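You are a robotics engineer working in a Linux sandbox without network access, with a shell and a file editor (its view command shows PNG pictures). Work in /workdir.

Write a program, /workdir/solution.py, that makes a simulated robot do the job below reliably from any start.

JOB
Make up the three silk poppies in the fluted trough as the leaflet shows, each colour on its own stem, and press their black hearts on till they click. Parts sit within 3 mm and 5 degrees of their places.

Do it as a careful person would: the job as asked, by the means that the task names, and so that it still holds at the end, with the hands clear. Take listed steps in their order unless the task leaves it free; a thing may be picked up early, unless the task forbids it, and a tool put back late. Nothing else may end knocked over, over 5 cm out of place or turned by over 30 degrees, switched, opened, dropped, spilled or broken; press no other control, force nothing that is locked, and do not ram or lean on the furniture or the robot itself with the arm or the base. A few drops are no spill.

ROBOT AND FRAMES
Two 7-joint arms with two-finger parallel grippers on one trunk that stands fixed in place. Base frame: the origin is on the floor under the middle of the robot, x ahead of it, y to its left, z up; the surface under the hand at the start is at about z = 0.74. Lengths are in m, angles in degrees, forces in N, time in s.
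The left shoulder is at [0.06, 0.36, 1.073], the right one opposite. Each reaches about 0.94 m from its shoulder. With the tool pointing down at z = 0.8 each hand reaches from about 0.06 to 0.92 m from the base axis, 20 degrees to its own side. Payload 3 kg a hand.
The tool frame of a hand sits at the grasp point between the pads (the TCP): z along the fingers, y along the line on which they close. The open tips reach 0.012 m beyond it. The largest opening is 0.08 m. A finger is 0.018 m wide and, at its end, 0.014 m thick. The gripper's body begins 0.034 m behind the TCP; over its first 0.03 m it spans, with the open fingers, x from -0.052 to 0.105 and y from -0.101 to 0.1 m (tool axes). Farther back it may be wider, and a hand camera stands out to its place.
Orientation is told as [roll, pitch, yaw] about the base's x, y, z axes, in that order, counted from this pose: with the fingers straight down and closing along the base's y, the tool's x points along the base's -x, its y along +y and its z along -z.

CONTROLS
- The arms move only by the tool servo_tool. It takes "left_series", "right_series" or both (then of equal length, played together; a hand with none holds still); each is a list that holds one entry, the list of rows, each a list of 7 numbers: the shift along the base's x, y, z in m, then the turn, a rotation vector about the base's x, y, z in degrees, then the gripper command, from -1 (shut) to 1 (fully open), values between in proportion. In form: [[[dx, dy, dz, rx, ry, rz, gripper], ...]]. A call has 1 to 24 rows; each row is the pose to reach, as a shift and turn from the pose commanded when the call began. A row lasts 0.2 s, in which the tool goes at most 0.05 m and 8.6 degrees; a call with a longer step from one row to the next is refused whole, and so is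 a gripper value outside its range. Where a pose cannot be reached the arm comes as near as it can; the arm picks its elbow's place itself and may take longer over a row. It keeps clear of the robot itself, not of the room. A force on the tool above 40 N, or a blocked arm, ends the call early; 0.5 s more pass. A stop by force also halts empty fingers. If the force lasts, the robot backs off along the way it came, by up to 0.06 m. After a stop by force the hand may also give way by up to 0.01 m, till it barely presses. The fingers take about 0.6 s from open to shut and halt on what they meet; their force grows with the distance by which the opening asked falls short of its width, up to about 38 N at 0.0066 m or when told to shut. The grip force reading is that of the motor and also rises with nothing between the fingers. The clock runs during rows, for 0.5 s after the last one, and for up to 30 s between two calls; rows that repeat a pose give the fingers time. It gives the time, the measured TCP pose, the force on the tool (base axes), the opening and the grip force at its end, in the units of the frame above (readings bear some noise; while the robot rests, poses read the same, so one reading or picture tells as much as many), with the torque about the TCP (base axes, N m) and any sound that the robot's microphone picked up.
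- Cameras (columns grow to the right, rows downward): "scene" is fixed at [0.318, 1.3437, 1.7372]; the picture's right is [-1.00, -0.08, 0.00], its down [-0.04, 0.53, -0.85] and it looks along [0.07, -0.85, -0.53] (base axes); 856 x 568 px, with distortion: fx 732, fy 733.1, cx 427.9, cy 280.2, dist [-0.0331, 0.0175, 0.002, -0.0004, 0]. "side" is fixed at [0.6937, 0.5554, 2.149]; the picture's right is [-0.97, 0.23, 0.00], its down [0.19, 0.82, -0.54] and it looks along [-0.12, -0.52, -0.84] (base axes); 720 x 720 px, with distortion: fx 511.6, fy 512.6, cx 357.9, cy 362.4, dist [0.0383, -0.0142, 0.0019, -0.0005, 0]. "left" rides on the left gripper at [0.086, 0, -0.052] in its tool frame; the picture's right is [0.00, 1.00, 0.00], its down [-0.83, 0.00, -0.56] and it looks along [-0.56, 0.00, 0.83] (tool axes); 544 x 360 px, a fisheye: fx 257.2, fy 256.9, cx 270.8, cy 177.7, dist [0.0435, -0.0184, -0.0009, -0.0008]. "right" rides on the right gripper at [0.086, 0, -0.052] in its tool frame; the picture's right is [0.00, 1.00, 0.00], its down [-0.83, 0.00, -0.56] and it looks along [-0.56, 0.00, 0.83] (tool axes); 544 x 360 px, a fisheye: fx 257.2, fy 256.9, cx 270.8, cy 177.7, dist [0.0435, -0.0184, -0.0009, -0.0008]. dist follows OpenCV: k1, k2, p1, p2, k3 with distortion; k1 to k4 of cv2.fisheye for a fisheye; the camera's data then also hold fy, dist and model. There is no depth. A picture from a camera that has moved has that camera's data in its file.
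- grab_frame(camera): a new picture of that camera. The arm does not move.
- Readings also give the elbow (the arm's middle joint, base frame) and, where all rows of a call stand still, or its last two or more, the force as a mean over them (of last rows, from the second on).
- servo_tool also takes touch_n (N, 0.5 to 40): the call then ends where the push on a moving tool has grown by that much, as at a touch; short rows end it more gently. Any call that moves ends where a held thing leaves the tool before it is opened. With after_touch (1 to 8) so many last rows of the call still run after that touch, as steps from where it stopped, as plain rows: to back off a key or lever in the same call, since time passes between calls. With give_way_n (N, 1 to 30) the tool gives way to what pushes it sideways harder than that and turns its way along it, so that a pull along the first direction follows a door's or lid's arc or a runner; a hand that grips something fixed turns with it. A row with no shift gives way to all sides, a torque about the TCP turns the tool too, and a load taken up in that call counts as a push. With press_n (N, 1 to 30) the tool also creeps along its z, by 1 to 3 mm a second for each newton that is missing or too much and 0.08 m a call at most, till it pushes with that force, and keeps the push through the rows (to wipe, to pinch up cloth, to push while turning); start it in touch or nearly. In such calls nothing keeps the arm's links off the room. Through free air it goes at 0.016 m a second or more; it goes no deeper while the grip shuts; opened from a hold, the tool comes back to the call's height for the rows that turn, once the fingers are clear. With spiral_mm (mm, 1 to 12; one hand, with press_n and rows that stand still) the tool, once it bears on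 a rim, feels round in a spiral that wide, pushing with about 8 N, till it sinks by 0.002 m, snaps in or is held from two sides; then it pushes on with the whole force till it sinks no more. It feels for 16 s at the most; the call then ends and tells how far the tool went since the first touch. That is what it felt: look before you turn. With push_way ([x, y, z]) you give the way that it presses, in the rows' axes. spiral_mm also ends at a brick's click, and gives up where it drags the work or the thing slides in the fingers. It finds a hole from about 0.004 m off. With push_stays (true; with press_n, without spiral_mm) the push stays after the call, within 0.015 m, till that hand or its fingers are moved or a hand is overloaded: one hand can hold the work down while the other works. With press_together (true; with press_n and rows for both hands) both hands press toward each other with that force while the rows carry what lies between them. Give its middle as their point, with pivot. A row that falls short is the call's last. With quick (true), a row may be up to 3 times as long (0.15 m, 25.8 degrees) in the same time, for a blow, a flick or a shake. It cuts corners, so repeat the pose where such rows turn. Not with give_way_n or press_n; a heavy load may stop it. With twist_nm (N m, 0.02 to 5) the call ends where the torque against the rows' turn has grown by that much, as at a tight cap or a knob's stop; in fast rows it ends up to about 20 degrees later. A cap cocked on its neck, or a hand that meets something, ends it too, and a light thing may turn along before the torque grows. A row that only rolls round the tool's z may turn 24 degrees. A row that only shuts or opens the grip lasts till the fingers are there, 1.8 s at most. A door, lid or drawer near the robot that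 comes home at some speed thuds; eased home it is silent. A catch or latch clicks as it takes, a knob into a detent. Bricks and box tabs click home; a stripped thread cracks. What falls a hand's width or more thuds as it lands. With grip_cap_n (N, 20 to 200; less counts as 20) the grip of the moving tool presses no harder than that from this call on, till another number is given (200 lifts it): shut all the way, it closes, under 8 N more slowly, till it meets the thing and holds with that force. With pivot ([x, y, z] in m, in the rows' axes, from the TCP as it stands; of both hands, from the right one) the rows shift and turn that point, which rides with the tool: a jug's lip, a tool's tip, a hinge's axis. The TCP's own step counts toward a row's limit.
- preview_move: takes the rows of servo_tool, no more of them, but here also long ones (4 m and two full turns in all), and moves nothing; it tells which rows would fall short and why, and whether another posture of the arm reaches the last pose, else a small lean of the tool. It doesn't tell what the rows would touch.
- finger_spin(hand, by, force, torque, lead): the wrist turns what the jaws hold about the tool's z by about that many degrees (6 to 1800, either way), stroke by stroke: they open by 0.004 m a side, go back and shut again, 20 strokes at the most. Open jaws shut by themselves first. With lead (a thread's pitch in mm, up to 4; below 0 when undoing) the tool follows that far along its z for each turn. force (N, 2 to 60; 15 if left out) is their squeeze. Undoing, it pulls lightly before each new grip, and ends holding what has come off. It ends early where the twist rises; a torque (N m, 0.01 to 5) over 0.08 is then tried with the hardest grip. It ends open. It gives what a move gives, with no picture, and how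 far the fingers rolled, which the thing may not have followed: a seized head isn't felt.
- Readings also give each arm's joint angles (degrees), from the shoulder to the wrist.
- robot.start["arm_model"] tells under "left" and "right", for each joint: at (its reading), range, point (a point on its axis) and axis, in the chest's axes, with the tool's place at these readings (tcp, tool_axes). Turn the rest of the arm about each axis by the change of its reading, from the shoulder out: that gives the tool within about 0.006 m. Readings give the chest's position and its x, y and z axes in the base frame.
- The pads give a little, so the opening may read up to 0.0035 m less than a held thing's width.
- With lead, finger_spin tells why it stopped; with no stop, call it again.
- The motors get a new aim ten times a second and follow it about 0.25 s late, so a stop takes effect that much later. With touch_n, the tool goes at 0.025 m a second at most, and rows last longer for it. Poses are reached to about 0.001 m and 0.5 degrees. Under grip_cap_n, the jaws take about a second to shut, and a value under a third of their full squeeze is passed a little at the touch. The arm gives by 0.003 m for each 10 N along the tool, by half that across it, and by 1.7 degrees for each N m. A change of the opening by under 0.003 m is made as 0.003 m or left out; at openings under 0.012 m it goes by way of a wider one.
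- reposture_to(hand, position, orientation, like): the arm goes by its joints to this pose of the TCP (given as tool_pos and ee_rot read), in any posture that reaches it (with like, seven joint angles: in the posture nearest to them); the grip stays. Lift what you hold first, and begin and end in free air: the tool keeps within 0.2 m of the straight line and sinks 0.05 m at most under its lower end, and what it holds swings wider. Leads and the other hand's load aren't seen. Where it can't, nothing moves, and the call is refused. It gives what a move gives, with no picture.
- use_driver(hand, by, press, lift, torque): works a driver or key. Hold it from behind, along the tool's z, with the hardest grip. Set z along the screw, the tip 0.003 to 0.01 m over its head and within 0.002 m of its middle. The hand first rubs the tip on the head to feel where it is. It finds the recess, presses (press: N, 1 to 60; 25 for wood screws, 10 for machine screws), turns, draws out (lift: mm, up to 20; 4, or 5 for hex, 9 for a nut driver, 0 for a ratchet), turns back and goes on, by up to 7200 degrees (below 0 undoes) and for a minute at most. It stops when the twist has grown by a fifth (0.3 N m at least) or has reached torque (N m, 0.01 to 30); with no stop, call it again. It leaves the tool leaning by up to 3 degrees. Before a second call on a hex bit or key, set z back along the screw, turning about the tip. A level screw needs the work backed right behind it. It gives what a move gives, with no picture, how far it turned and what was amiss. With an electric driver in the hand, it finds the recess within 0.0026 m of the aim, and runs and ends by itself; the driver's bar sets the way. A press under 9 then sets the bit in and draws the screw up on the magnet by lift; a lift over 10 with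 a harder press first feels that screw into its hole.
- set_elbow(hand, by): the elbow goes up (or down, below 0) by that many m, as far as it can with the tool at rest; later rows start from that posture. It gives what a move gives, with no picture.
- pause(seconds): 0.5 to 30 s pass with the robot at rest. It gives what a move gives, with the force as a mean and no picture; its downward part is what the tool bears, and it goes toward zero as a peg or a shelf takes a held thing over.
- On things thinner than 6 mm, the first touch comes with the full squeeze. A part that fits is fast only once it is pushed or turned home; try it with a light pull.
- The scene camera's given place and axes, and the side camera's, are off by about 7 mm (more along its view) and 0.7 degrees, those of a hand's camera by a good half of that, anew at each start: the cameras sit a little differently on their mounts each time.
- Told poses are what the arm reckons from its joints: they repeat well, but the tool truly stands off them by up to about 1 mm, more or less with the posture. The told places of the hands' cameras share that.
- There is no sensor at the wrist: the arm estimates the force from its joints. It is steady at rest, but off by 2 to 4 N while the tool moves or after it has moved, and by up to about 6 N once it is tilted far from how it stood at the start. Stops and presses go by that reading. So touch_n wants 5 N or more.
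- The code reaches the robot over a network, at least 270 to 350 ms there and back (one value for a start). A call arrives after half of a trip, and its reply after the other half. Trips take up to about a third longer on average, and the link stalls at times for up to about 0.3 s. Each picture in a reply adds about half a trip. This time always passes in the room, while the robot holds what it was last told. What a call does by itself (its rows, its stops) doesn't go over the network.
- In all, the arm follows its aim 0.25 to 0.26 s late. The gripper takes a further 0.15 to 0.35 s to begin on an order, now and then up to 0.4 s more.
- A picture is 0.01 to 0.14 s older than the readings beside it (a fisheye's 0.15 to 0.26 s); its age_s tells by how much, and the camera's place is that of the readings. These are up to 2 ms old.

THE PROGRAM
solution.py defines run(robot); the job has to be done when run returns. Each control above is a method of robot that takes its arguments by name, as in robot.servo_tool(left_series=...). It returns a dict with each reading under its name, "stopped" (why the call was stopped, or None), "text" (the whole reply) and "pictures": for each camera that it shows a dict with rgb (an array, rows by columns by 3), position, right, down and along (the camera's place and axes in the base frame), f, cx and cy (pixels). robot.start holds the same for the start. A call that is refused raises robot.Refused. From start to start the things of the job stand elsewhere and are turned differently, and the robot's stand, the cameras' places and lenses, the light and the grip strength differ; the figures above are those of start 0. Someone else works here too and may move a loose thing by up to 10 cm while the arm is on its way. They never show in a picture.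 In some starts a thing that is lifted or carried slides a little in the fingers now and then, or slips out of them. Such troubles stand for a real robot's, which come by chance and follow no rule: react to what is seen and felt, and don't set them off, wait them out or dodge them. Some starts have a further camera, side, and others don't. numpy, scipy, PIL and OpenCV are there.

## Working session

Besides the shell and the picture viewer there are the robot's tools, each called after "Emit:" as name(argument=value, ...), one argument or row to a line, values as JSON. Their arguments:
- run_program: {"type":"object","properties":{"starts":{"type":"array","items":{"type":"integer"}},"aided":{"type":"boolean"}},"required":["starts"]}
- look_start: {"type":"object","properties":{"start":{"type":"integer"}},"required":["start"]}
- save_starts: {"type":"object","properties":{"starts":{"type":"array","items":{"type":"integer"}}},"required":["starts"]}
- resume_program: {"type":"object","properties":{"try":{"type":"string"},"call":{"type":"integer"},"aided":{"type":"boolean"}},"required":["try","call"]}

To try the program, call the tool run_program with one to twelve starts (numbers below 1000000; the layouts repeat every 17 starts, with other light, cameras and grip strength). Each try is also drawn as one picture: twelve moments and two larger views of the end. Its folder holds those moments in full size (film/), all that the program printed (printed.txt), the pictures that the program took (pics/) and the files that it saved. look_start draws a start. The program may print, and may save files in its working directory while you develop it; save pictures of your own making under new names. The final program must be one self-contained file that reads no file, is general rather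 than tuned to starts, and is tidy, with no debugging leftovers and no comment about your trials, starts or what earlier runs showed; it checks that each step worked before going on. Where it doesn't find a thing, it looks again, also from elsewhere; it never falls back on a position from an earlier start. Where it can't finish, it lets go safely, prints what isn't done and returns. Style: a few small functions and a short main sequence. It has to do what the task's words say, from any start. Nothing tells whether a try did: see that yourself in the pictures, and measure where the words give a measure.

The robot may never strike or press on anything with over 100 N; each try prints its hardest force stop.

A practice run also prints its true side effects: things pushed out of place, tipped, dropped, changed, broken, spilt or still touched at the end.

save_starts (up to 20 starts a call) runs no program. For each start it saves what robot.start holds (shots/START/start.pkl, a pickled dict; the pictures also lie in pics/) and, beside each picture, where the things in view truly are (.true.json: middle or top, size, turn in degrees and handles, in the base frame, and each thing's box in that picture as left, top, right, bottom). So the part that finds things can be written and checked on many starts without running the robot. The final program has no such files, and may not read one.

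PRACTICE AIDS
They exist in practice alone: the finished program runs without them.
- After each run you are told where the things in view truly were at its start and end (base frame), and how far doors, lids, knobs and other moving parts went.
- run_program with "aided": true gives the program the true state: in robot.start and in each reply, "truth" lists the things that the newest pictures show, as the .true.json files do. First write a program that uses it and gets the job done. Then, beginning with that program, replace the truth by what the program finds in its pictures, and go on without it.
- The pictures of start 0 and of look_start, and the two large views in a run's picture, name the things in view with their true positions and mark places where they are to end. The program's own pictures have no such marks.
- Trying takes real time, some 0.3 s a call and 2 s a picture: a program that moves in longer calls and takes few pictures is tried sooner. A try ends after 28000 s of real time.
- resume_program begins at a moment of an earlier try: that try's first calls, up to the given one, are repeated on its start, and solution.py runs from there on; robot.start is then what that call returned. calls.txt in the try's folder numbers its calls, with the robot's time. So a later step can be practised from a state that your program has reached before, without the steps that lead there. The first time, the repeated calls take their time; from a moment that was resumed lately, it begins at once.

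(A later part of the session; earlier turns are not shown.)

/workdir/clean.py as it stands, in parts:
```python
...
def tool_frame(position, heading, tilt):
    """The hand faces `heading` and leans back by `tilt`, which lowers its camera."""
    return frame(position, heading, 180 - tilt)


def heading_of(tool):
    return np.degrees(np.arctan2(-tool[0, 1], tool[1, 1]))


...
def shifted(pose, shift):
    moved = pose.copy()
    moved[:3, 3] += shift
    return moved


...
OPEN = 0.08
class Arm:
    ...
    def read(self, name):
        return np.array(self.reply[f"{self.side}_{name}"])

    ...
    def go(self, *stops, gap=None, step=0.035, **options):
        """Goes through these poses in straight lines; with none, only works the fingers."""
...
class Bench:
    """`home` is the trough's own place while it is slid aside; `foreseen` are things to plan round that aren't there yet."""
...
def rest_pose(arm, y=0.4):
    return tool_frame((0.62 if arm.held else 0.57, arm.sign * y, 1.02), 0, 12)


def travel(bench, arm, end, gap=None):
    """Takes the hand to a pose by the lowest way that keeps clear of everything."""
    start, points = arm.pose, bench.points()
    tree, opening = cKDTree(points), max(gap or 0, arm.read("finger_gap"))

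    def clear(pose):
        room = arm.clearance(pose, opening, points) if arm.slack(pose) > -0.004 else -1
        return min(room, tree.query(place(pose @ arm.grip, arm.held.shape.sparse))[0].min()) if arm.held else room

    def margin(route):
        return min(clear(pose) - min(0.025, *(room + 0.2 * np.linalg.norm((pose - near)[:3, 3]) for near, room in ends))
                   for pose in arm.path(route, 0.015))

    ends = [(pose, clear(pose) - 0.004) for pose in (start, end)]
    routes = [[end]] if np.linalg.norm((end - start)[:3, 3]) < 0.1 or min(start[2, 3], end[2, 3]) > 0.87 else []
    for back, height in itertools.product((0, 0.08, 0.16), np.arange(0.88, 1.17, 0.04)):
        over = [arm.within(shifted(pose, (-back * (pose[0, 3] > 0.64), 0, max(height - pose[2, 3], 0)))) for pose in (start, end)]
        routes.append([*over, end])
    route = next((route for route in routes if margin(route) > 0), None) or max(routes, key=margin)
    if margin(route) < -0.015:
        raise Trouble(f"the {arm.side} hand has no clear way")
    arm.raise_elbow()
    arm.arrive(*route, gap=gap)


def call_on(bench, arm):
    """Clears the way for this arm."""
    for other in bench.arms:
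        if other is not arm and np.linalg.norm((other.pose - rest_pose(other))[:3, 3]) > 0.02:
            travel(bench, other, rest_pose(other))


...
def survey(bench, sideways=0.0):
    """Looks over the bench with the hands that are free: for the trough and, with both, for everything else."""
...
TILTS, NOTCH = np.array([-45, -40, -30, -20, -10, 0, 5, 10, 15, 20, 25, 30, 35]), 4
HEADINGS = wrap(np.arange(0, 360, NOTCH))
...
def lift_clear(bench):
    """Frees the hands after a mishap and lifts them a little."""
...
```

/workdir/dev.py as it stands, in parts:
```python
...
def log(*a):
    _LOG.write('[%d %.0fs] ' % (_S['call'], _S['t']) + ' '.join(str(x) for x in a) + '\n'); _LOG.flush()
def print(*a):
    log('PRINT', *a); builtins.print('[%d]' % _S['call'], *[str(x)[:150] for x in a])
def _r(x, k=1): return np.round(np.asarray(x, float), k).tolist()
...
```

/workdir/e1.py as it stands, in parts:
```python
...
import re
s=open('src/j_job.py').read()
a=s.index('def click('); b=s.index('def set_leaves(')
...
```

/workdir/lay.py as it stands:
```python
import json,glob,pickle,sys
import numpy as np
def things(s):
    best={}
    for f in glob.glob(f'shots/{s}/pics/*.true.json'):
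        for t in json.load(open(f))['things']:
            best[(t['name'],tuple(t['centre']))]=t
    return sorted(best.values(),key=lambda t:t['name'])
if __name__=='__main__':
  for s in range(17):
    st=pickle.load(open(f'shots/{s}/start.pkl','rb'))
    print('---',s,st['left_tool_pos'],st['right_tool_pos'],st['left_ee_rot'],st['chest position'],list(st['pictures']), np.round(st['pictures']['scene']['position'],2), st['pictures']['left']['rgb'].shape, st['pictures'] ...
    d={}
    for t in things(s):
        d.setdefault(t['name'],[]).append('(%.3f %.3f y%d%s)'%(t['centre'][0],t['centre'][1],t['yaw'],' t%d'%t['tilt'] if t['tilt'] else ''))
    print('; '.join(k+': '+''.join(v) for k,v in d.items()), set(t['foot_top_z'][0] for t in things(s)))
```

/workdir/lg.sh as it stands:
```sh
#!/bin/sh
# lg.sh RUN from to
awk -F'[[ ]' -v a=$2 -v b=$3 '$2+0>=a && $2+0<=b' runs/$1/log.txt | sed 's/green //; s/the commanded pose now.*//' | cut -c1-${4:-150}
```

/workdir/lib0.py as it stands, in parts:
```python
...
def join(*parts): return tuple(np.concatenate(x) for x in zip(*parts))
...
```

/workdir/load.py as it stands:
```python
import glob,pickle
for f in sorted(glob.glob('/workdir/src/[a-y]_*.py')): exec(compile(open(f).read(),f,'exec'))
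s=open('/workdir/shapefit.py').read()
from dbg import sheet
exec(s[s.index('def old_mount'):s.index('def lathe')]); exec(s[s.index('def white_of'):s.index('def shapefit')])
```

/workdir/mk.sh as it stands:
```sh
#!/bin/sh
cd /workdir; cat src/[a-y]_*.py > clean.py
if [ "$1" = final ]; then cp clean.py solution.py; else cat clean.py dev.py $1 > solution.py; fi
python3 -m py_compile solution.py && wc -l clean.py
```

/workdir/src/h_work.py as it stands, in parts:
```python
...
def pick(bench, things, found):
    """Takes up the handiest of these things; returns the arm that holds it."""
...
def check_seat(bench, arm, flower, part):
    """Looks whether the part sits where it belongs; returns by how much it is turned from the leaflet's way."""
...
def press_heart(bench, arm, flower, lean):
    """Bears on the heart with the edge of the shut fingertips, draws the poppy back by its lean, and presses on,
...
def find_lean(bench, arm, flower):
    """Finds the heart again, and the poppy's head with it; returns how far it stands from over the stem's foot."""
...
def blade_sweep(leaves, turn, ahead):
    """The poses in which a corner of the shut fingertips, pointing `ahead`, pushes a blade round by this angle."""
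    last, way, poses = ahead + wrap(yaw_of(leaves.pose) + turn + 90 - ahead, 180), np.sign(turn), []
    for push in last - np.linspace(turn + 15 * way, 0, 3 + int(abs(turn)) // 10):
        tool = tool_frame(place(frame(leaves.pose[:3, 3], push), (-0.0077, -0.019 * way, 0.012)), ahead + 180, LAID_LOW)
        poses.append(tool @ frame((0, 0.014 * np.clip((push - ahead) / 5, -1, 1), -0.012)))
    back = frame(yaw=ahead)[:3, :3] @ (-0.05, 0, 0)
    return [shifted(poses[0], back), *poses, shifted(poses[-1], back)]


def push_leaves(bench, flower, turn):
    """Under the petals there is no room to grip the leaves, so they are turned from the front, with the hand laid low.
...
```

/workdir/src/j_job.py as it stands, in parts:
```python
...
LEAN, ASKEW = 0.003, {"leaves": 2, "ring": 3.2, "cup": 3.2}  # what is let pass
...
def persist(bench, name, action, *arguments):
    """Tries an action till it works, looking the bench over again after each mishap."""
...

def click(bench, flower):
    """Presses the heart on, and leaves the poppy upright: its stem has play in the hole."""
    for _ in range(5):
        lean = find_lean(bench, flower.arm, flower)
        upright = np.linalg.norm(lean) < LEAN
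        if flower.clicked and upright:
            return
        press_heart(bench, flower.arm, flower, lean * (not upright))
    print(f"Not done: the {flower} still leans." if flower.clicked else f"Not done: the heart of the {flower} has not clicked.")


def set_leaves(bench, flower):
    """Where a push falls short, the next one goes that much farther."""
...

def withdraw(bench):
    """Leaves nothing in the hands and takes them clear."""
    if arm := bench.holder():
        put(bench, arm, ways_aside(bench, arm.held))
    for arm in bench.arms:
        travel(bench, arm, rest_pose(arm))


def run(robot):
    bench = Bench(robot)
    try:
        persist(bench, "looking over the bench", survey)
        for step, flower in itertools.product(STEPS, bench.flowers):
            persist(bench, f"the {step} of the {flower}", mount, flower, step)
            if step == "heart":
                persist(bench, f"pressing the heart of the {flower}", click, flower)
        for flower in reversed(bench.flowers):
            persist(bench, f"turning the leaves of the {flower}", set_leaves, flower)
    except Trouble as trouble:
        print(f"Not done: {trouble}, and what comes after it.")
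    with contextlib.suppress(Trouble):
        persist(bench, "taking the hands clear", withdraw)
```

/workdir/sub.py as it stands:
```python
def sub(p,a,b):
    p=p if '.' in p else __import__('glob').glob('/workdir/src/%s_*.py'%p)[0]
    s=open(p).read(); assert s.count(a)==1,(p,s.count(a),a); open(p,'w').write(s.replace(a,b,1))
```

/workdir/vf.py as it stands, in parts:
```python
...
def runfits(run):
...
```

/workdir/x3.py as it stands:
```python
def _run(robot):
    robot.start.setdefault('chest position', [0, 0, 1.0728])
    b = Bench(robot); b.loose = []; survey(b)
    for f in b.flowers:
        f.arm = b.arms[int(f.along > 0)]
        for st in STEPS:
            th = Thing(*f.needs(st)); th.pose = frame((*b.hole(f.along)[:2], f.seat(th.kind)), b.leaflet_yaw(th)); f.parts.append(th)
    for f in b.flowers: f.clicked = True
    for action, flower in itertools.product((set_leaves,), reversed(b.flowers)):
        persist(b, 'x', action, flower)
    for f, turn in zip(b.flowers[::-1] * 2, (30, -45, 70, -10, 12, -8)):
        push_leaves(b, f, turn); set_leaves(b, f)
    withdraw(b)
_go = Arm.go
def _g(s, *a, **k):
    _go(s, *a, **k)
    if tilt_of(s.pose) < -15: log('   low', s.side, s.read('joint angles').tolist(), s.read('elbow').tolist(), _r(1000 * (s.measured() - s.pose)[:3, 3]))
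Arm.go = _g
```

View /workdir/runs/031_start210/film.png

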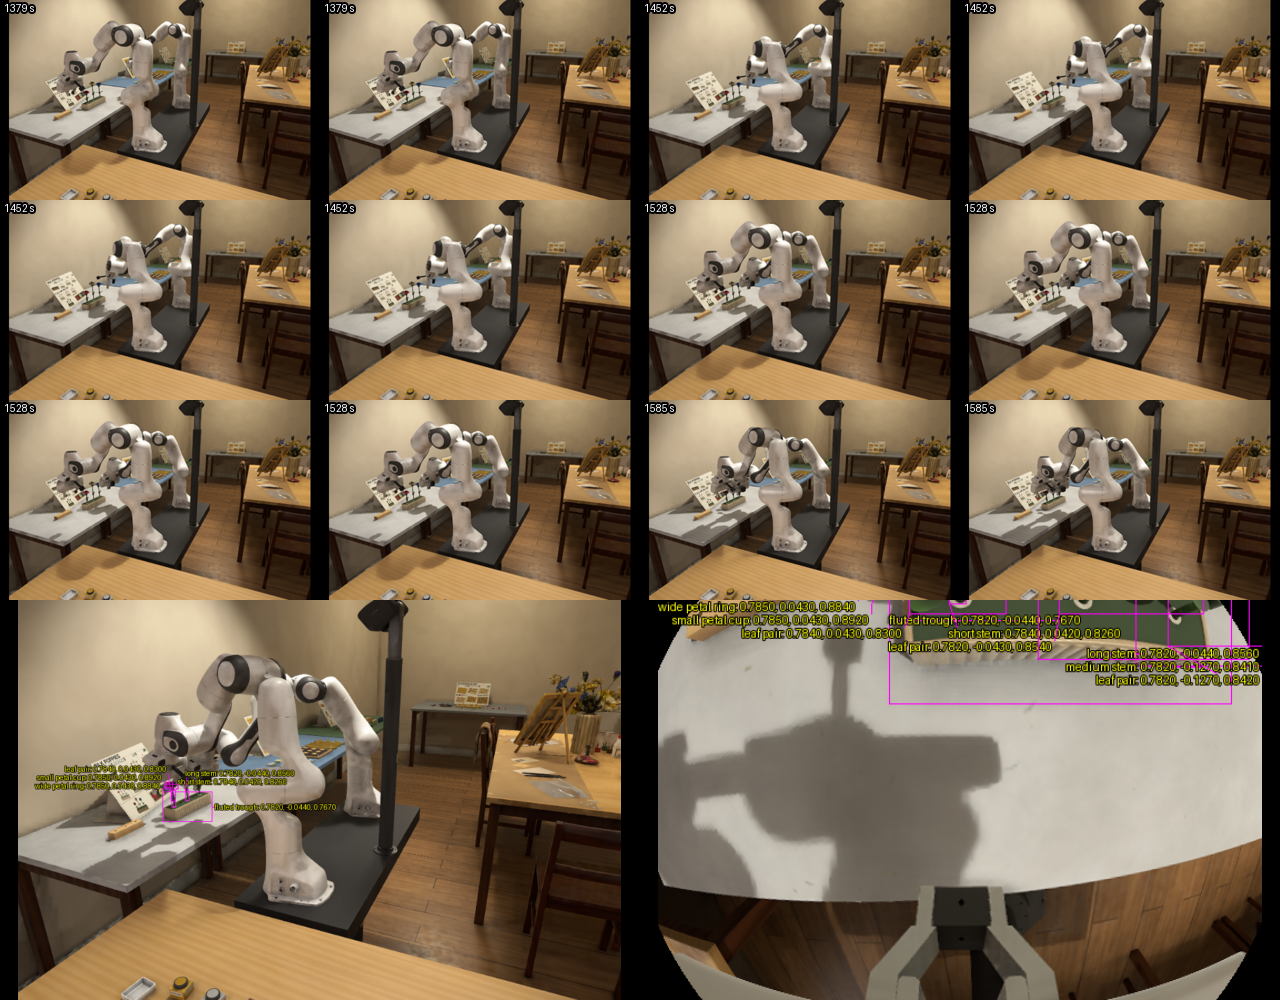

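```bash
cd /workdir && cat > e3.py <<'EOF'
from sub import sub
import re,glob
for p in glob.glob('src/[fhj]_*.py'):
    s=open(p).read(); s=re.sub(r'\n +call_on\(bench, arm\)','',s); open(p,'w').write(s)
sub('f','''def travel(bench, arm, end, gap=None):
    """Takes the hand to a pose by the lowest way''','''def steer(bench, arm, end, gap=None):
    """Takes the hand to a pose by the lowest way''')
sub('f','''def call_on(bench, arm):
    """Clears the way for this arm."""
    for other in bench.arms:
        if other is not arm and np.linalg.norm((other.pose - rest_pose(other))[:3, 3]) > 0.02:
            travel(bench, other, rest_pose(other))
''','''def travel(bench, arm, end, gap=None):
    """Takes the hand to a pose, once the other hand is out of the way."""
    for other in bench.arms:
        if other is not arm and np.linalg.norm((other.pose - rest_pose(other))[:3, 3]) > 0.02:
            steer(bench, other, rest_pose(other))
    steer(bench, arm, end, gap)
''')
sub('h','(-0.0077, -0.019 * way, 0.012)','(-0.0064, -0.019 * way, 0.012)')
s=open('src/j_job.py').read()
a=s.index('def click('); b=s.index('def withdraw(')
s=s[:a]+'''def finish(bench, flower):
    """Presses the heart on. The stem has play in its hole and the leaves on the stem, so after that the poppy
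    may have to be drawn upright, and its leaves pushed back round; where a push falls short, the next goes farther."""
    arm, turn = flower.arm, 0
    for _ in range(12):
        lean = find_lean(bench, arm, flower)
        upright = np.linalg.norm(lean) < LEAN
        if not (flower.clicked and upright):
            press_heart(bench, arm, flower, lean * (not upright))
        elif abs(wanted := -check_seat(bench, arm, flower, flower.parts[1])) > ASKEW["leaves"] + 1:
            turn = wanted * (1.8 if wanted * turn > 0 and abs(wanted) < 10 else 1)
            push_leaves(bench, flower, turn)
        else:
            return
    print(f"Not done: the {flower} is not quite straight." if flower.clicked else f"Not done: the {flower}'s heart has not clicked.")


'''+s[b:]
s=s.replace('''            if step == "heart":
                persist(bench, f"pressing the heart of the {flower}", click, flower)
        for flower in reversed(bench.flowers):
            persist(bench, f"turning the leaves of the {flower}", set_leaves, flower)
''','''            if step == "heart":
                persist(bench, f"pressing the heart of the {flower}", finish, flower)
        for flower in bench.flowers[:-1]:
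            persist(bench, f"checking the {flower}", finish, flower)
''')
open('src/j_job.py','w').write(s)
s=open('x3.py').read().replace('(set_leaves,)','(finish,)').replace('set_leaves(b, f)','finish(b, f)')
open('x3.py','w').write(s)
EOF
python3 e3.py; grep -n call_on src/*; ./mk.sh x3.py
```

```text
1257 clean.py
```

Emit:
resume_program(
  try="028_start210",
  call=771,
)

```text
start 210: the program ran to its end; ended at 2359 s after 469 calls; force stops 0; side effects: none; picture: runs/032_start210/film.png
truly, at the start (base frame, m): fluted trough middle [0.782, -0.044, 0.767], turned -91.0 degrees; short stem middle [0.86, 0.198, 0.812], turned -90.0 degrees; leaf pair middle [0.794, 0.134, 0.748], turned -91.0 degrees; flower calyx middle [0.714, 0.056, 0.744], turned -87.0 degrees; wide petal ring middle [0.829, -0.309, 0.748], turned -79.0 degrees; small petal cup middle [0.609, -0.425, 0.751], turned -86.0 degrees; long stem middle [0.86, 0.299, 0.842], turned -90.0 degrees; leaf pair middle [0.804, 0.249, 0.748], turned -64.0 degrees; flower calyx middle [0.715, 0.231, 0.744], turned -60.0 degrees; wide petal ring middle [0.897, -0.43, 0.748], turned -33.0 degrees; small petal cup middle [0.615, -0.184, 0.751], turned -51.0 degrees; medium stem middle [0.86, 0.247, 0.827], turned -90.0 degrees; leaf pair middle [0.787, 0.397, 0.748], turned 4.0 degrees; flower calyx middle [0.594, 0.176, 0.744], turned -10.0 degrees; wide petal ring middle [0.811, -0.212, 0.748], turned -3.0 degrees; small petal cup middle [0.653, -0.262, 0.751], turned -13.0 degrees
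truly, at the end (base frame, m): fluted trough middle [0.782, -0.044, 0.767], turned -91.0 degrees; short stem middle [0.783, 0.041, 0.826], turned -118.0 degrees; leaf pair middle [0.782, -0.043, 0.854], turned -64.0 degrees; flower calyx middle [0.783, 0.041, 0.871], turned -104.0 degrees; wide petal ring middle [0.783, 0.041, 0.884], turned -163.0 degrees; small petal cup middle [0.783, 0.041, 0.892], turned -126.0 degrees; long stem middle [0.782, -0.044, 0.856], turned -114.0 degrees; leaf pair middle [0.783, 0.041, 0.83], turned -67.0 degrees; flower calyx middle [0.782, -0.044, 0.931], turned -62.0 degrees; wide petal ring middle [0.782, -0.044, 0.944], turned 54.0 degrees; small petal cup middle [0.782, -0.044, 0.952], turned 18.0 degrees; medium stem middle [0.78, -0.129, 0.841], turned -179.0 degrees; leaf pair middle [0.781, -0.129, 0.842], turned -67.0 degrees; flower calyx middle [0.781, -0.129, 0.901], turned -27.0 degrees; wide petal ring middle [0.78, -0.128, 0.914], turned -16.0 degrees; small petal cup middle [0.78, -0.128, 0.922], turned 99.0 degrees
calls 469 sim 2358.9 real 908 L1 L2 L1 P58 L4 CLICK L1 P9 L5 CLICK L1 P30 L4 CLICK L1 P-26 L2 P-10 L1 P-45 L4 CLICK L3 P40 L5 CLICK L0 P70 L2 P49 L4 CLICK L1 P9 L4 CLICK L1 P-10 L1 P6 L1 P5 L1 P12 L5 CLICK L2 P-8 L4 CLICK L1 P6 L1 P6 L4 CLICK L1
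```

```bash
cd /workdir && ./mk.sh
mkdir -p bak && cp -r src bak/src_ctx7a && python3 t4.py draw && (OMP_NUM_THREADS=1 python3 simplan.py 0 5 10 13 14 16 1 2 3 > o1.txt & OMP_NUM_THREADS=1 python3 simplan.py 4 6 7 8 9 11 12 15 > o2.txt; wait; cat o1.txt o2.txt)
```

```text
1257 clean.py
Still running in the background as job /tmp/bash_jobs.1000/6a293f462483 (pid 7516).
```

View /workdir/v/o.png

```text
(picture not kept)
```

```bash
cd /workdir; cat /tmp/bash_jobs.1000/6a293f462483/rc 2>/dev/null; cat o1.txt o2.txt; ps aux | grep -c "simplan"
```

```text
0
0 110  | st l18,22 l24,24 l24,24 | le l17,16 l18,22 l18,20 | ca r22,22 l24,24 l24,24 | ri r23,23 r20,22 !!(0.88,-0.16) | cu r24,22 r24,23 r23,21
5 125  | st l18,22 l24,24 l24,24 | le l24,23 l23,23 !!(0.81,0.08) | ca l24,23 l24,24 l24,24 | ri r1,16>l24,24 r23,22 r22,20 | cu r24,22 r22,24 r23,21
10 136  | st l18,22 l24,24 l24,23 | le l18,20 l23,22 !!(0.88,0.03) | ca l24,23 l24,24 l23,23 | ri r23,22 r18,24 r23,24>l22,21 | cu r24,22 r23,24 r24,24>l23,22
13 117  | st l18,22 l24,24 l24,24 | le l11,18 l23,23>r23,22 !!(0.84,0.09) | ca r23,24 l24,24 l24,23 | ri r21,22 r22,22 r22,13 | cu r24,23 r24,23 r20,12
14 106  | st l18,22 l24,24 l24,23 | le l24,23 l23,23 l10,22 | ca l24,23 l24,24 l18,22 | ri r24,23 !!(0.86,-0.15) r22,17 | cu r24,23 r21,23 r24,17
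16 117  | st l18,22 l24,24 l24,24 | le l23,20 l23,23 l14,23 | ca l23,21 l23,24 l21,24 | ri r11,16>r24,22 r22,22 !!(0.85,-0.15) | cu r24,22 r23,23 r22,20
1 118  | st l15,13 l23,23 l24,24 | le l24,24>r22,22 l23,23 l17,22 | ca r15,21 l23,23 l24,24 | ri r23,23 r7,16>r23,23 r20,21 | cu r22,22 r24,24 l22,22
2 127  | st l18,22 l24,24 l24,24 | le l22,17 l11,23 l18,21 | ca r24,24 l24,24 l19,22 | ri r23,22 r23,22 r19,22>l22,21 | cu r24,23 r24,24 l23,22
3 124  | st l18,22 l24,24 l24,23 | le l24,23 l22,23 l22,23 | ca l24,23 l24,24 l24,23 | ri r22,22 r24,24 r21,16 | cu r23,22 r22,23 r22,14
4 117  | st l18,16 l24,24 l24,24 | le l22,16 l17,18 l14,23 | ca r21,22 l24,24 l11,20>l24,24 | ri r23,22 r23,23 r22,21 | cu r24,22 r24,24 r23,21
6 137  | st l18,22 l24,24 l24,24 | le l22,16 l17,16 l23,23>l23,23 | ca r24,24 l24,24 l18,22 | ri r23,22 r18,21 r22,12 | cu r24,22 l24,23 r24,24>l23,22
7 143  | st l18,22 l24,24 l24,23 | le l23,23 l19,19 l24,22 | ca l24,23 l24,24 l24,23 | ri r23,23 r22,23 r21,23>l22,21 | cu r24,23 r24,23 r23,23>l23,21
8 126  | st l18,22 l24,24 l24,23 | le l24,23 l23,23 l17,23 | ca r24,24 l24,24 l24,23 | ri r22,22 r23,23 r21,24>l23,20 | cu r24,23 r24,24 r24,24>l23,21
9 116  | st l18,22 l24,24 l24,23 | le l24,23 l23,23 l11,22 | ca l24,23 l24,24 l21,23 | ri r23,22 r11,23 r23,17 | cu r22,23 r24,24 l22,21
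11 109  | st l18,22 l24,24 l24,24 | le l22,20 l22,23 l20,21 | ca l24,21 l23,24 l24,24 | ri r22,22 r21,23 r22,21 | cu r23,23 l24,23 r22,21
12 136  | st l18,22 l24,24 l24,23 | le l23,21 l23,22 l19,22>l23,22 | ca r24,24 l24,24 l24,23 | ri r23,23 r23,23 r22,23>l22,21 | cu r24,24 r24,24 r24,24>l23,22
15 122  | st l18,22 l24,24 l24,24 | le l19,20 l24,23 l18,22 | ca r23,23 l24,24 l23,24 | ri r23,23 r21,23 r21,20 | cu r24,22 r24,24 r22,21
1
```

```bash
cd /workdir && for r in runs/024_* runs/028_*; do echo "== $r"; grep -h "PRINT" $r/log.txt | cut -c1-130 | awk '!s[substr($0,index($0,"PRINT"),70)]++' | head -5; done; echo; for r in 028_start207 028_start212; do grep -n "left the" runs/$r/log.txt | head -2 | cut -c1-250; done; grep -h "SURVEY" runs/028_start208/log.txt | tail -1 | tr ';' '\n' | grep -i "heart\|trough" | cut -c1-120
```

```text
== runs/024_start1
[227 388s] PRINT red poppy, leaves: the green tip for leaves is not where it was
[673 1206s] PRINT cream poppy, heart: the heart has not clicked
[779 1379s] PRINT red poppy, heart: the heart has not clicked
[977 1689s] PRINT Not finished: the heart of the red poppy is not in place
== runs/024_start12
[589 1072s] PRINT cream poppy, heart: the heart has not clicked
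[727 1299s] PRINT red poppy, heart: the heart has not clicked
[935 1641s] PRINT Not finished: the heart of the red poppy is not in place
== runs/024_start3
[354 607s] PRINT cream poppy, ring: the cream ring is not where it was
[696 1210s] PRINT cream poppy, heart: the black heart does not go in
[784 1382s] PRINT red poppy, heart: the heart has not clicked
== runs/024_start6
[132 217s] PRINT blue poppy, leaves: the fingers did not close on the green leaves
[388 702s] PRINT cream poppy, ring: the cream ring sits too badly in the fingers
[604 1158s] PRINT cream poppy, heart: the left arm fell short
[701 1389s] PRINT cream poppy, heart: the left arm stopped: stopped in row 5 (left hand): the held thing left the tool; the comman
[701 1389s] PRINT Not finished: the heart of the cream poppy is not in place
== runs/024_start7
[228 394s] PRINT cream poppy, calyx: the green calyx is not where it was
[521 978s] PRINT blue poppy, heart: the black heart has not stayed in its place
[551 1038s] PRINT blue poppy, heart: the green tip for heart is not where it was
[603 1156s] PRINT blue poppy, heart: the left arm stopped: stopped in row 9 (left hand): the held thing left the tool; the command
[642 1230s] PRINT blue poppy, heart: the right arm stopped: stopped in row 8 (right hand): the held thing left the tool; the comma
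== runs/024_start9
[275 506s] PRINT blue poppy, ring: the right arm stopped: stopped in row 8 (right hand): the force on the tool passed its limit at
[327 617s] PRINT cream poppy, ring: the right arm stopped: stopped in row 14 (right hand): the held thing left the tool; the comma
[328 620s] PRINT cream poppy, ring: the cream ring has left the fingers
[348 665s] PRINT cream poppy, ring: the cream ring is not where it was
[361 686s] PRINT cream poppy, ring: the cream ring is not to be seen
== runs/028_start205
[506 961s] PRINT the heart of the blue poppy: the black heart is not where it was
[586 1106s] PRINT the heart of the cream poppy: the deep green tip for heart is not where it was
== runs/028_start206
[260 440s] PRINT the leaves of the red poppy: the green leaves sits too badly in the fingers
[281 492s] PRINT the leaves of the red poppy: the green leaves is not where it was
== runs/028_start207
[169 233s] PRINT the stem of the cream poppy: the green long stem does not go in
[487 650s] PRINT the stem of the cream poppy: the left arm stopped: stopped in row 14 (left hand): the held thing left the tool; t
[500 668s] PRINT the stem of the cream poppy: the green long stem is not to be seen
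[553 784s] PRINT Not done: the stem of the cream poppy, and what comes after it.
== runs/028_start208
[460 864s] PRINT the cup of the cream poppy: the fingers did not close on the cream cup
[553 1034s] PRINT the heart of the cream poppy: there is no room to take the black heart to its place
[642 1176s] PRINT the heart of the red poppy: there is no room to take the black heart to its place
[747 1420s] PRINT Not done: the heart of the red poppy, and what comes after it.
== runs/028_start210
[522 926s] PRINT the cup of the cream poppy: the cream cup is not where it was
== runs/028_start212
[362 669s] PRINT the ring of the red poppy: the left arm stopped: stopped in row 1 (left hand): the held thing left the tool; the 
[383 719s] PRINT the ring of the red poppy: the red ring is not where it was
[533 1062s] PRINT Not done: the ring of the red poppy, and what comes after it.
== runs/028_start215
[351 650s] PRINT the cup of the blue poppy: the blue cup is not where it was
== runs/028_start219

213:[487 650s]    ! stopped in row 14 (left hand): the held thing left the tool; the commanded pose is now the measured one ['heard: thud, thud'] [-0.4, 0.6, 0.7] [0.3, 0.8, -0.4]
214:[487 650s] PRINT the stem of the cream poppy: the left arm stopped: stopped in row 14 (left hand): the held thing left the tool; the commanded pose is now the measured one
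143:[362 669s]    ! stopped in row 1 (left hand): the held thing left the tool; the commanded pose is now the measured one ['heard: thud'] [3.4, 0.3, -1.2] [0.0, -0.2, 1.1]
144:[362 669s] PRINT the ring of the red poppy: the left arm stopped: stopped in row 1 (left hand): the held thing left the tool; the commanded pose is now the measured one
[747 1420s] SURVEY trough [767.5, -54.7, 740.0] y-67.9 l0.0 | black heart [917.7, -143.4, 739.8] y0.1 l0.0
```

```bash
cd /workdir && ./lg.sh 028_start212 335 385 200 | grep -v SURVEY; grep -h "^\[362" runs/028_start212/log.txt | head -1 | cut -c1-400; echo; ./lg.sh 024_start9 300 350 170 | grep -v SURVEY; ls runs/028_start212 | head -20; ls runs/028_start212/pics | wc -l
```

```text
[336 612s]   grip red ring 1 [0.2, -0.0, -17.1] rot[-0.2, -0.5, -131.7] d [0.1, -0.0, -0.7] share 0.74 gap 56.0 sag 0.3
[337 614s]  DROP [620.0, -40.0, 740.0] y-156.0 l0.0 h-24 t15 room 22
[340 622s]   grip red ring 1 [0.0, -0.1, -17.1] rot[-0.3, 0.1, -131.7] d [0.0, -0.1, 0.0] share 0.75 gap 56.0 sag -0.3
[343 628s] PICK red ring left [620.0, -40.0, 740.5] y-156.0 l0.0 h-48 t25 room 22
[350 652s]   locate red ring 3 [619.8, -38.7, 740.6] y-156.8 l0.0 d [-0.2, 1.3, 0.1] share 0.77
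[354 658s]   grip red ring 1 [-0.2, -0.6, -16.7] rot[0.1, -0.3, -107.5] d [0.0, -0.5, -0.6] share 0.73 gap 53.8 sag -0.4
[355 660s]  DROP [770.2, 49.8, 878.0] y-175.4 l0.0 h-68 t25 room 21
[361 667s]   grip red ring 3 [-0.1, -0.2, -25.9] rot[-1.1, -0.2, -108.6] d [0.2, 0.3, -9.2] share 0.45 gap 53.4 sag 0.0
[361 667s]   locate deep tip for ring 3 [769.9, 50.6, 894.3] y0.0 l0.0 d [-0.3, 0.7, 0.3] share 0.76
[362 669s]    ! stopped in row 1 (left hand): the held thing left the tool; the commanded pose is now the measured one ['heard: thud'] [3.4, 0.3, -1.2] [0.0, -0.2, 1.1]
[362 669s] PRINT the ring of the red poppy: the left arm stopped: stopped in row 1 (left hand): the held thing left the tool; the commanded pose is now the measured one
[365 674s]    elbow left
[377 691s] PICK red ring left [590.0, 59.3, 740.6] y13.3 l0.0 h-59 t20 room 22
[383 719s] PRINT the ring of the red poppy: the red ring is not where it was
[362 669s]    ! stopped in row 1 (left hand): the held thing left the tool; the commanded pose is now the measured one ['heard: thud'] [3.4, 0.3, -1.2] [0.0, -0.2, 1.1]

[300 562s]  DROP [695.5, -115.9, 908.0] y-30.4 l0.0 h78 t15 room 22
[306 570s]   grip blue ring 3 [0.9, -0.1, -20.8] rot[0.1, -2.8, -108.1] d [0.6, -0.1, -4.4] share 0.72 gap 53.6 sag 0.2
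[306 570s]   locate tip for ring 3 [693.8, -115.1, 922.8] y0.0 l0.0 d [-1.6, 0.8, -1.2] share 0.48
[308 572s]   grip blue ring 4 [-0.2, -0.2, -20.8] rot[0.2, 0.1, -107.7] d [0.0, -0.1, 0.0] share 0.73 gap 53.6 sag 0.2
[308 572s]   locate tip for ring 4 [693.8, -115.1, 922.8] y0.0 l0.0 d [-1.6, 0.8, -1.2] share 0.35
[310 576s]    lag -0.5 F [1.5, -0.4, 0.6]
[311 578s]   PECK blue ring (0, 0)
[315 584s]   SEAT blue ring dz -0.6 share 0.80 yaw err -0.6
[315 584s] PICK cream ring right [853.2, -458.6, 739.9] y27.7 l0.0 h-8 t15 room 24
[321 604s]   locate cream ring 3 [854.3, -456.6, 740.6] y-43.0 l0.0 d [1.1, 2.0, 0.7] share 0.75
[325 610s]   grip cream ring 1 [-0.4, -0.3, -17.1] rot[0.3, -0.3, -34.1] d [0.0, -0.4, -0.3] share 0.55 gap 53.9 sag 0.2
[326 613s]  DROP [713.3, -32.8, 938.0] y41.6 l0.0 h76 t15 room 23
[327 617s]    ! stopped in row 14 (right hand): the held thing left the tool; the commanded pose is now the measured one ['heard: thud']
[327 617s] PRINT cream poppy, ring: the right arm stopped: stopped in row 14 (right hand): the held thing left the tool; the commanded pose is now the measured one
[328 620s] PRINT cream poppy, ring: the cream ring has left the fingers
[342 640s] PICK cream ring left [868.1, 313.9, 740.1] y27.3 l0.0 h47 t10 room 6
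[348 665s] PRINT cream poppy, ring: the cream ring is not where it was
calls.txt
film
film.png
fits.pkl
log.txt
pics
printed.txt
solution.py
402
```

```bash
cd /workdir && python3 - <<'EOF'
import re,glob,collections
n=collections.Counter()
for r in sorted(glob.glob('runs/02[48]_*')):
    out=[]
    for l in open(r+'/log.txt'):
        m=re.match(r'\[(\d+) (\d+)s\]   grip (.*?) (\d+) \[(.*?)\] rot\[(.*?)\] d \[(.*?)\] share (\S+) gap (\S+)',l)
        if m:
            d=eval(m[7]); kind=m[3].split()[-1]
            if 'last' in globals() and pick: n[kind]+=1; pick=False; rot=eval(m[6]); continue
            ro=eval(m[6])
            if abs(d[2])>1.8 or abs(ro[1])>4: out.append('%s@%s dz%.1f sw%.0f s%s'%(kind,m[1],d[2],ro[1],m[8]))
        if 'PICK' in l: pick=True; last=l
        if 'left the tool' in l and '!' in l: out.append('OUT@'+l.split()[0][1:]+' '+' '.join(last.split()[3:5]))
    print(r[5:],out[:9])
print(n)
EOF
```

```text
024_start1 ['leaves@151 dz4.4 sw8 s0.75', 'heart@760 dz-0.3 sw-6 s0.96']
024_start12 []
024_start3 ['heart@626 dz2.1 sw-0 s0.64', 'heart@765 dz1.4 sw-5 s0.95']
024_start6 ['leaves@182 dz5.2 sw8 s0.62', 'leaves@241 dz-0.8 sw7 s0.62', 'OUT@701 black heart']
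024_start7 ['heart@589 dz-0.3 sw-4 s0.91', 'OUT@603 black heart', 'OUT@642 black heart']
024_start9 ['ring@306 dz-4.4 sw-3 s0.72', 'OUT@327 cream ring']
028_start205 []
028_start206 []
028_start207 ['OUT@487 green long']
028_start208 ['calyx@243 dz-3.1 sw-0 s0.94', 'heart@528 dz-0.2 sw-4 s0.95']
028_start210 []
028_start212 ['ring@311 dz-4.0 sw-1 s0.47', 'ring@361 dz-9.2 sw-0 s0.45', 'OUT@362 red ring']
028_start215 []
028_start219 ['cup@403 dz-5.2 sw-2 s0.67']
Counter({'stem': 47, 'ring': 45, 'leaves': 44, 'calyx': 40, 'cup': 38, 'heart': 32})
```

```bash
cd /workdir && for r in runs/024_* runs/028_*; do echo -n "${r#runs/} "; grep -h "SURVEY" $r/log.txt | head -1 | tr ';' '\n' | grep "heart" | sed 's/black heart//; s/, 7[34][0-9.]*\].*//' | tr '\n' ' '; echo; done; grep -h "SURVEY" runs/028_start208/log.txt | head -3 | cut -c1-12 ; ./lg.sh 028_start208 440 560 140 | grep "PICK\|PRINT"; ls shots | tr '\n' ' '; cat sv.py
```

```text
024_start1   [580.8, 336.3   [572.9, 79.1   [571.7, 227.1 
024_start12   [630.6, 235.1   [589.8, 256.4   [595.7, 158.4 
024_start3   [582.8, 253.5   [598.8, 119.0   [668.9, 119.7 
024_start6   [592.6, 245.7   [570.8, 277.4   [598.7, 43.6 
024_start7   [642.9, 242.0   [597.1, 163.1   [587.0, 204.7 
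024_start9   [641.5, 330.5   [619.2, 211.6   [574.1, 147.5 
028_start205   [581.0, 335.3   [572.4, 226.4   [572.9, 76.5 
028_start206   [627.2, 48.6   [570.2, 251.7   [585.6, 216.6 
028_start207   [580.2, 253.3   [595.6, 119.7   [665.6, 121.3 
028_start208   None   [578.8, 329.6   [569.4, 173.6 
028_start210   [571.3, 277.0   [592.9, 245.1   [596.0, 43.4 
028_start212   [607.2, 312.1   [612.1, 52.8   [636.6, 151.2 
028_start215   [564.6, 145.9   [588.3, 203.0   [634.1, 200.1 
028_start219   [626.9, 212.4   [588.9, 198.6   [599.1, 134.3 
[13 20s] SUR
[475 887s] S
[567 1064s] 
[460 864s] PRINT the cup of the cream poppy: the fingers did not close on the cream cup
[484 909s] PICK red cup right [679.8, -389.3, 740.0] y46.4 l0.0 h-26 t20 room 22
[511 961s] PICK black heart right [569.3, 173.7, 740.2] y2.3 l0.0 h46 t15 room 24
[553 1034s] PRINT the heart of the cream poppy: there is no room to take the black heart to its place
0 1 10 11 12 13 14 15 16 2 3 4 5 6 7 8 9 from vf import *
import json
def survey_views(run, first=0):
    F,name=runfits(run); cs=sorted(name)[first:first+6]; tours=[]
    for side,cc in (('left',cs[:3]),('right',cs[3:])):
        a=Arm.__new__(Arm); a.mount=np.eye(4); a.white=None
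        vs=[without_hand(View(dict(json.load(open(name[c].replace('.png','.json'))),rgb=cv2.imread(name[c])[:,:,::-1].copy()),0.08,np.eye(4),None)) for c in cc]
        tours.append(a.calibrate(vs))
    return tours
def triang(obs):
    from scipy.optimize import least_squares
    r=least_squares(lambda p:np.concatenate([v.project(p[None])[0]-uv for v,uv in obs]),[0.9,0,0.8]); return r.x,np.abs(r.fun).max()
def old_views(run):
    e=pickle.load(open(f'/workdir/runs/{run}/e.pkl','rb')); tours=[]
    for side in ('left','right'):
        a=Arm.__new__(Arm); a.mount=np.eye(4); a.white=None
        tours.append(a.calibrate([without_hand(View(p,0.08,np.eye(4),None)) for p in e[side]]))
    return tours
def bench0(s=0):
    class R: start=pickle.load(open(f'/workdir/shots/{s%17}/start.pkl','rb'))
    return Bench(R)
```

```bash
cd /workdir && grep -h "SURVEY" runs/028_start208/log.txt | while read l; do echo "$l" | cut -c1-12; echo "$l" | tr ';' '\n' | grep heart | tr '\n' ' '; echo; done | cut -c1-200 | head -12; cat vf.py | head -40; python3 - <<'EOF'
import sys; sys.argv=['x']
from sv import *
F,name=runfits('028_start208'); cs=sorted(name)
ims=[cv2.imread(name[c]) for c in cs[:6]]
cv2.imwrite('v/o.png',np.vstack([np.hstack(ims[:3]),np.hstack(ims[3:])]))
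EOF
```

```text
[13 20s] SUR
 black heart None  black heart [578.8, 329.6, 739.8] y1.6 l0.0  black heart [569.4, 173.6, 739.7] y0.6 l0.0 
[475 887s] S
 black heart [569.3, 173.7, 740.2] y2.3 l0.0  black heart [908.3, -117.9, 739.7] y0.5 l0.0  black heart [948.6, -227.4, 740.0] y0.6 l0.0 
[567 1064s] 
[567 1064s] SURVEY trough [767.5, -54.7, 740.0] y-67.9 l0.0 | black heart [578.7, 329.8, 739.8] y-0.6 l0.0  black heart [942.5, -225.4, 739.9] y-0.9 l0.0 
[654 1202s] 
[654 1202s] SURVEY trough [767.5, -54.7, 740.0] y-67.9 l0.0 | black heart [944.4, -225.8, 740.1] y-0.2 l0.0 
[667 1236s] 
[667 1236s] SURVEY trough [767.5, -54.7, 740.0] y-67.9 l0.0 | black heart [945.8, -247.7, 739.9] y-0.7 l0.0 
[681 1269s] 
[681 1269s] SURVEY trough [767.5, -54.7, 740.0] y-67.9 l0.0 | black heart [949.7, -208.9, 739.9] y-0.8 l0.0 
from load import *
import sys,os,re
def runfits(run):
    d=glob.glob('/workdir/runs/%s*'%run)[0] if not os.path.isdir('/workdir/runs/'+run) else '/workdir/runs/'+run
    calls=[int(l.split()[0]) for l in open(d+'/calls.txt') if 'grab_frame' in l]
    pics=sorted([p for p in glob.glob(d+'/pics/*.png') if not os.path.basename(p).startswith('000')],key=lambda p:int(os.path.basename(p).split('_')[0]))
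    if len(pics)<len(calls):
        off=len(open(d+'/calls.txt').readlines())-int(re.search(r'calls (\d+)',open(d+'/printed.txt').read())[1]); calls=[c-off for c in calls if c>off]
    name=dict(zip(calls,pics)); F=pickle.load(open(d+'/fits.pkl','rb'))
    def mk(dd):
        v=View.__new__(View); v.__dict__.update(dd); v.picture=dict(dd['picture']); v.picture['rgb']=cv2.imread(name[v.picture['call']])[:,:,::-1].copy()
        v.rgb=v.picture['rgb'].astype(np.float32); v.tints={}; v.clear=cv2.imdecode(dd['clear'],0); return v
    for f in F: f['get']=(lambda f=f:[mk(x) for x in f['views']])
    return F,name
if __name__=='__main__':
    F,name=runfits(sys.argv[1]); ims=[]; size=int(os.environ.get('SZ',400))
    for a in sys.argv[2:]:
        if a=='list':
            for i,f in enumerate(F): print(i,f['call'],f['who'],f['kind'],[v['picture'].get('call') for v in f['views']],round(f['share'],2))
        elif a[0]=='p': ims.append((255*(cv2.imread(name[int(a[1:])])[::-1,::-1,::-1]/255)**0.6).astype(np.uint8))
        else:
            f=F[int(a)]
            for v in f['get'](): ims.append(show(v,SHAPES[f['kind']],f['out'],f['colour'],size))
    if ims: sheet(ims,min(len(ims),int(os.environ.get('COLS',3))),'v/o.png')
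```

View /workdir/v/o.png

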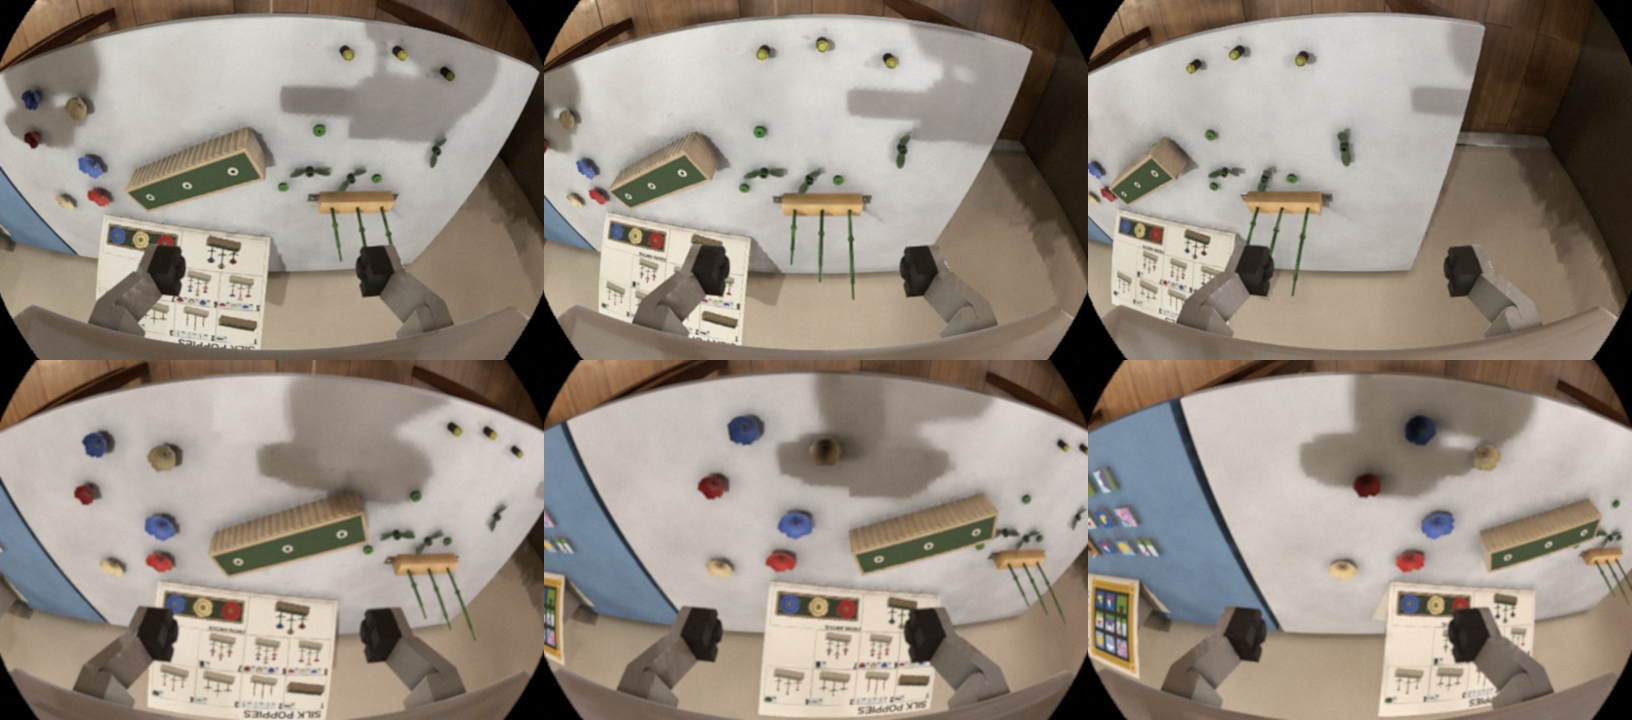

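```bash
cd /workdir && cat > x4.py <<'EOF'
def _run(robot):
    rng = np.random.default_rng(int(abs(robot.start['left_tool_pos'][0]) * 1e4))
    b = Bench(robot); survey(b); rec = []
    def truth(tag):
        rec.append((tag, _S['call'], b.arms[0].robot.grab_frame(camera='scene').get('truth')))
    for th in sorted(b.loose, key=lambda t: 'stem' in t.kind):
        if th.pose is None: continue
        try:
            found = [(None, 0, np.full((2, len(TILTS), len(HEADINGS)), 20.), 20)]
            home = th.pose[:3, 3].copy(); arm = pick(b, [th], found)
            xy = np.clip(home[:2], (0.66, -0.45), (0.76, 0.42))
            top = tool_frame((*xy, rng.uniform(0.9, 1.0) + th.shape.hold * ('stem' in th.kind) / 2), heading_of(arm.pose), rng.uniform(-10, 35))
            travel(b, arm, top); arm.held = None; th.pose = None
            arm.go(shifted(top, (*rng.uniform(-0.05, 0.05, 2), 0)), gap=OPEN, step=0.015)
            log('DROPPED', th, _r(1000 * top[:3, 3]))
        except Trouble as e:
            log('T', e); lift_clear(b)
            for arm in b.arms: arm.held = None
    for sideways in (0, 0.04):
        for arm in b.arms:
            for y in (0.08, 0.24, 0.4):
                travel(b, arm, rest_pose(arm, y + sideways), OPEN)
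                rep = robot.grab_frame(camera=arm.side); rec.append((arm.side, rep['pictures'][arm.side], rep.get('truth')))
    pickle.dump(dict(rec=rec, cal=[(a.mount, a.white) for a in b.arms], fixed=[t.pose for t in (b.trough, b.rack, b.leaflet)]), open('drop.pkl', 'wb'))
EOF
./mk.sh x4.py
```

```text
1257 clean.py
```

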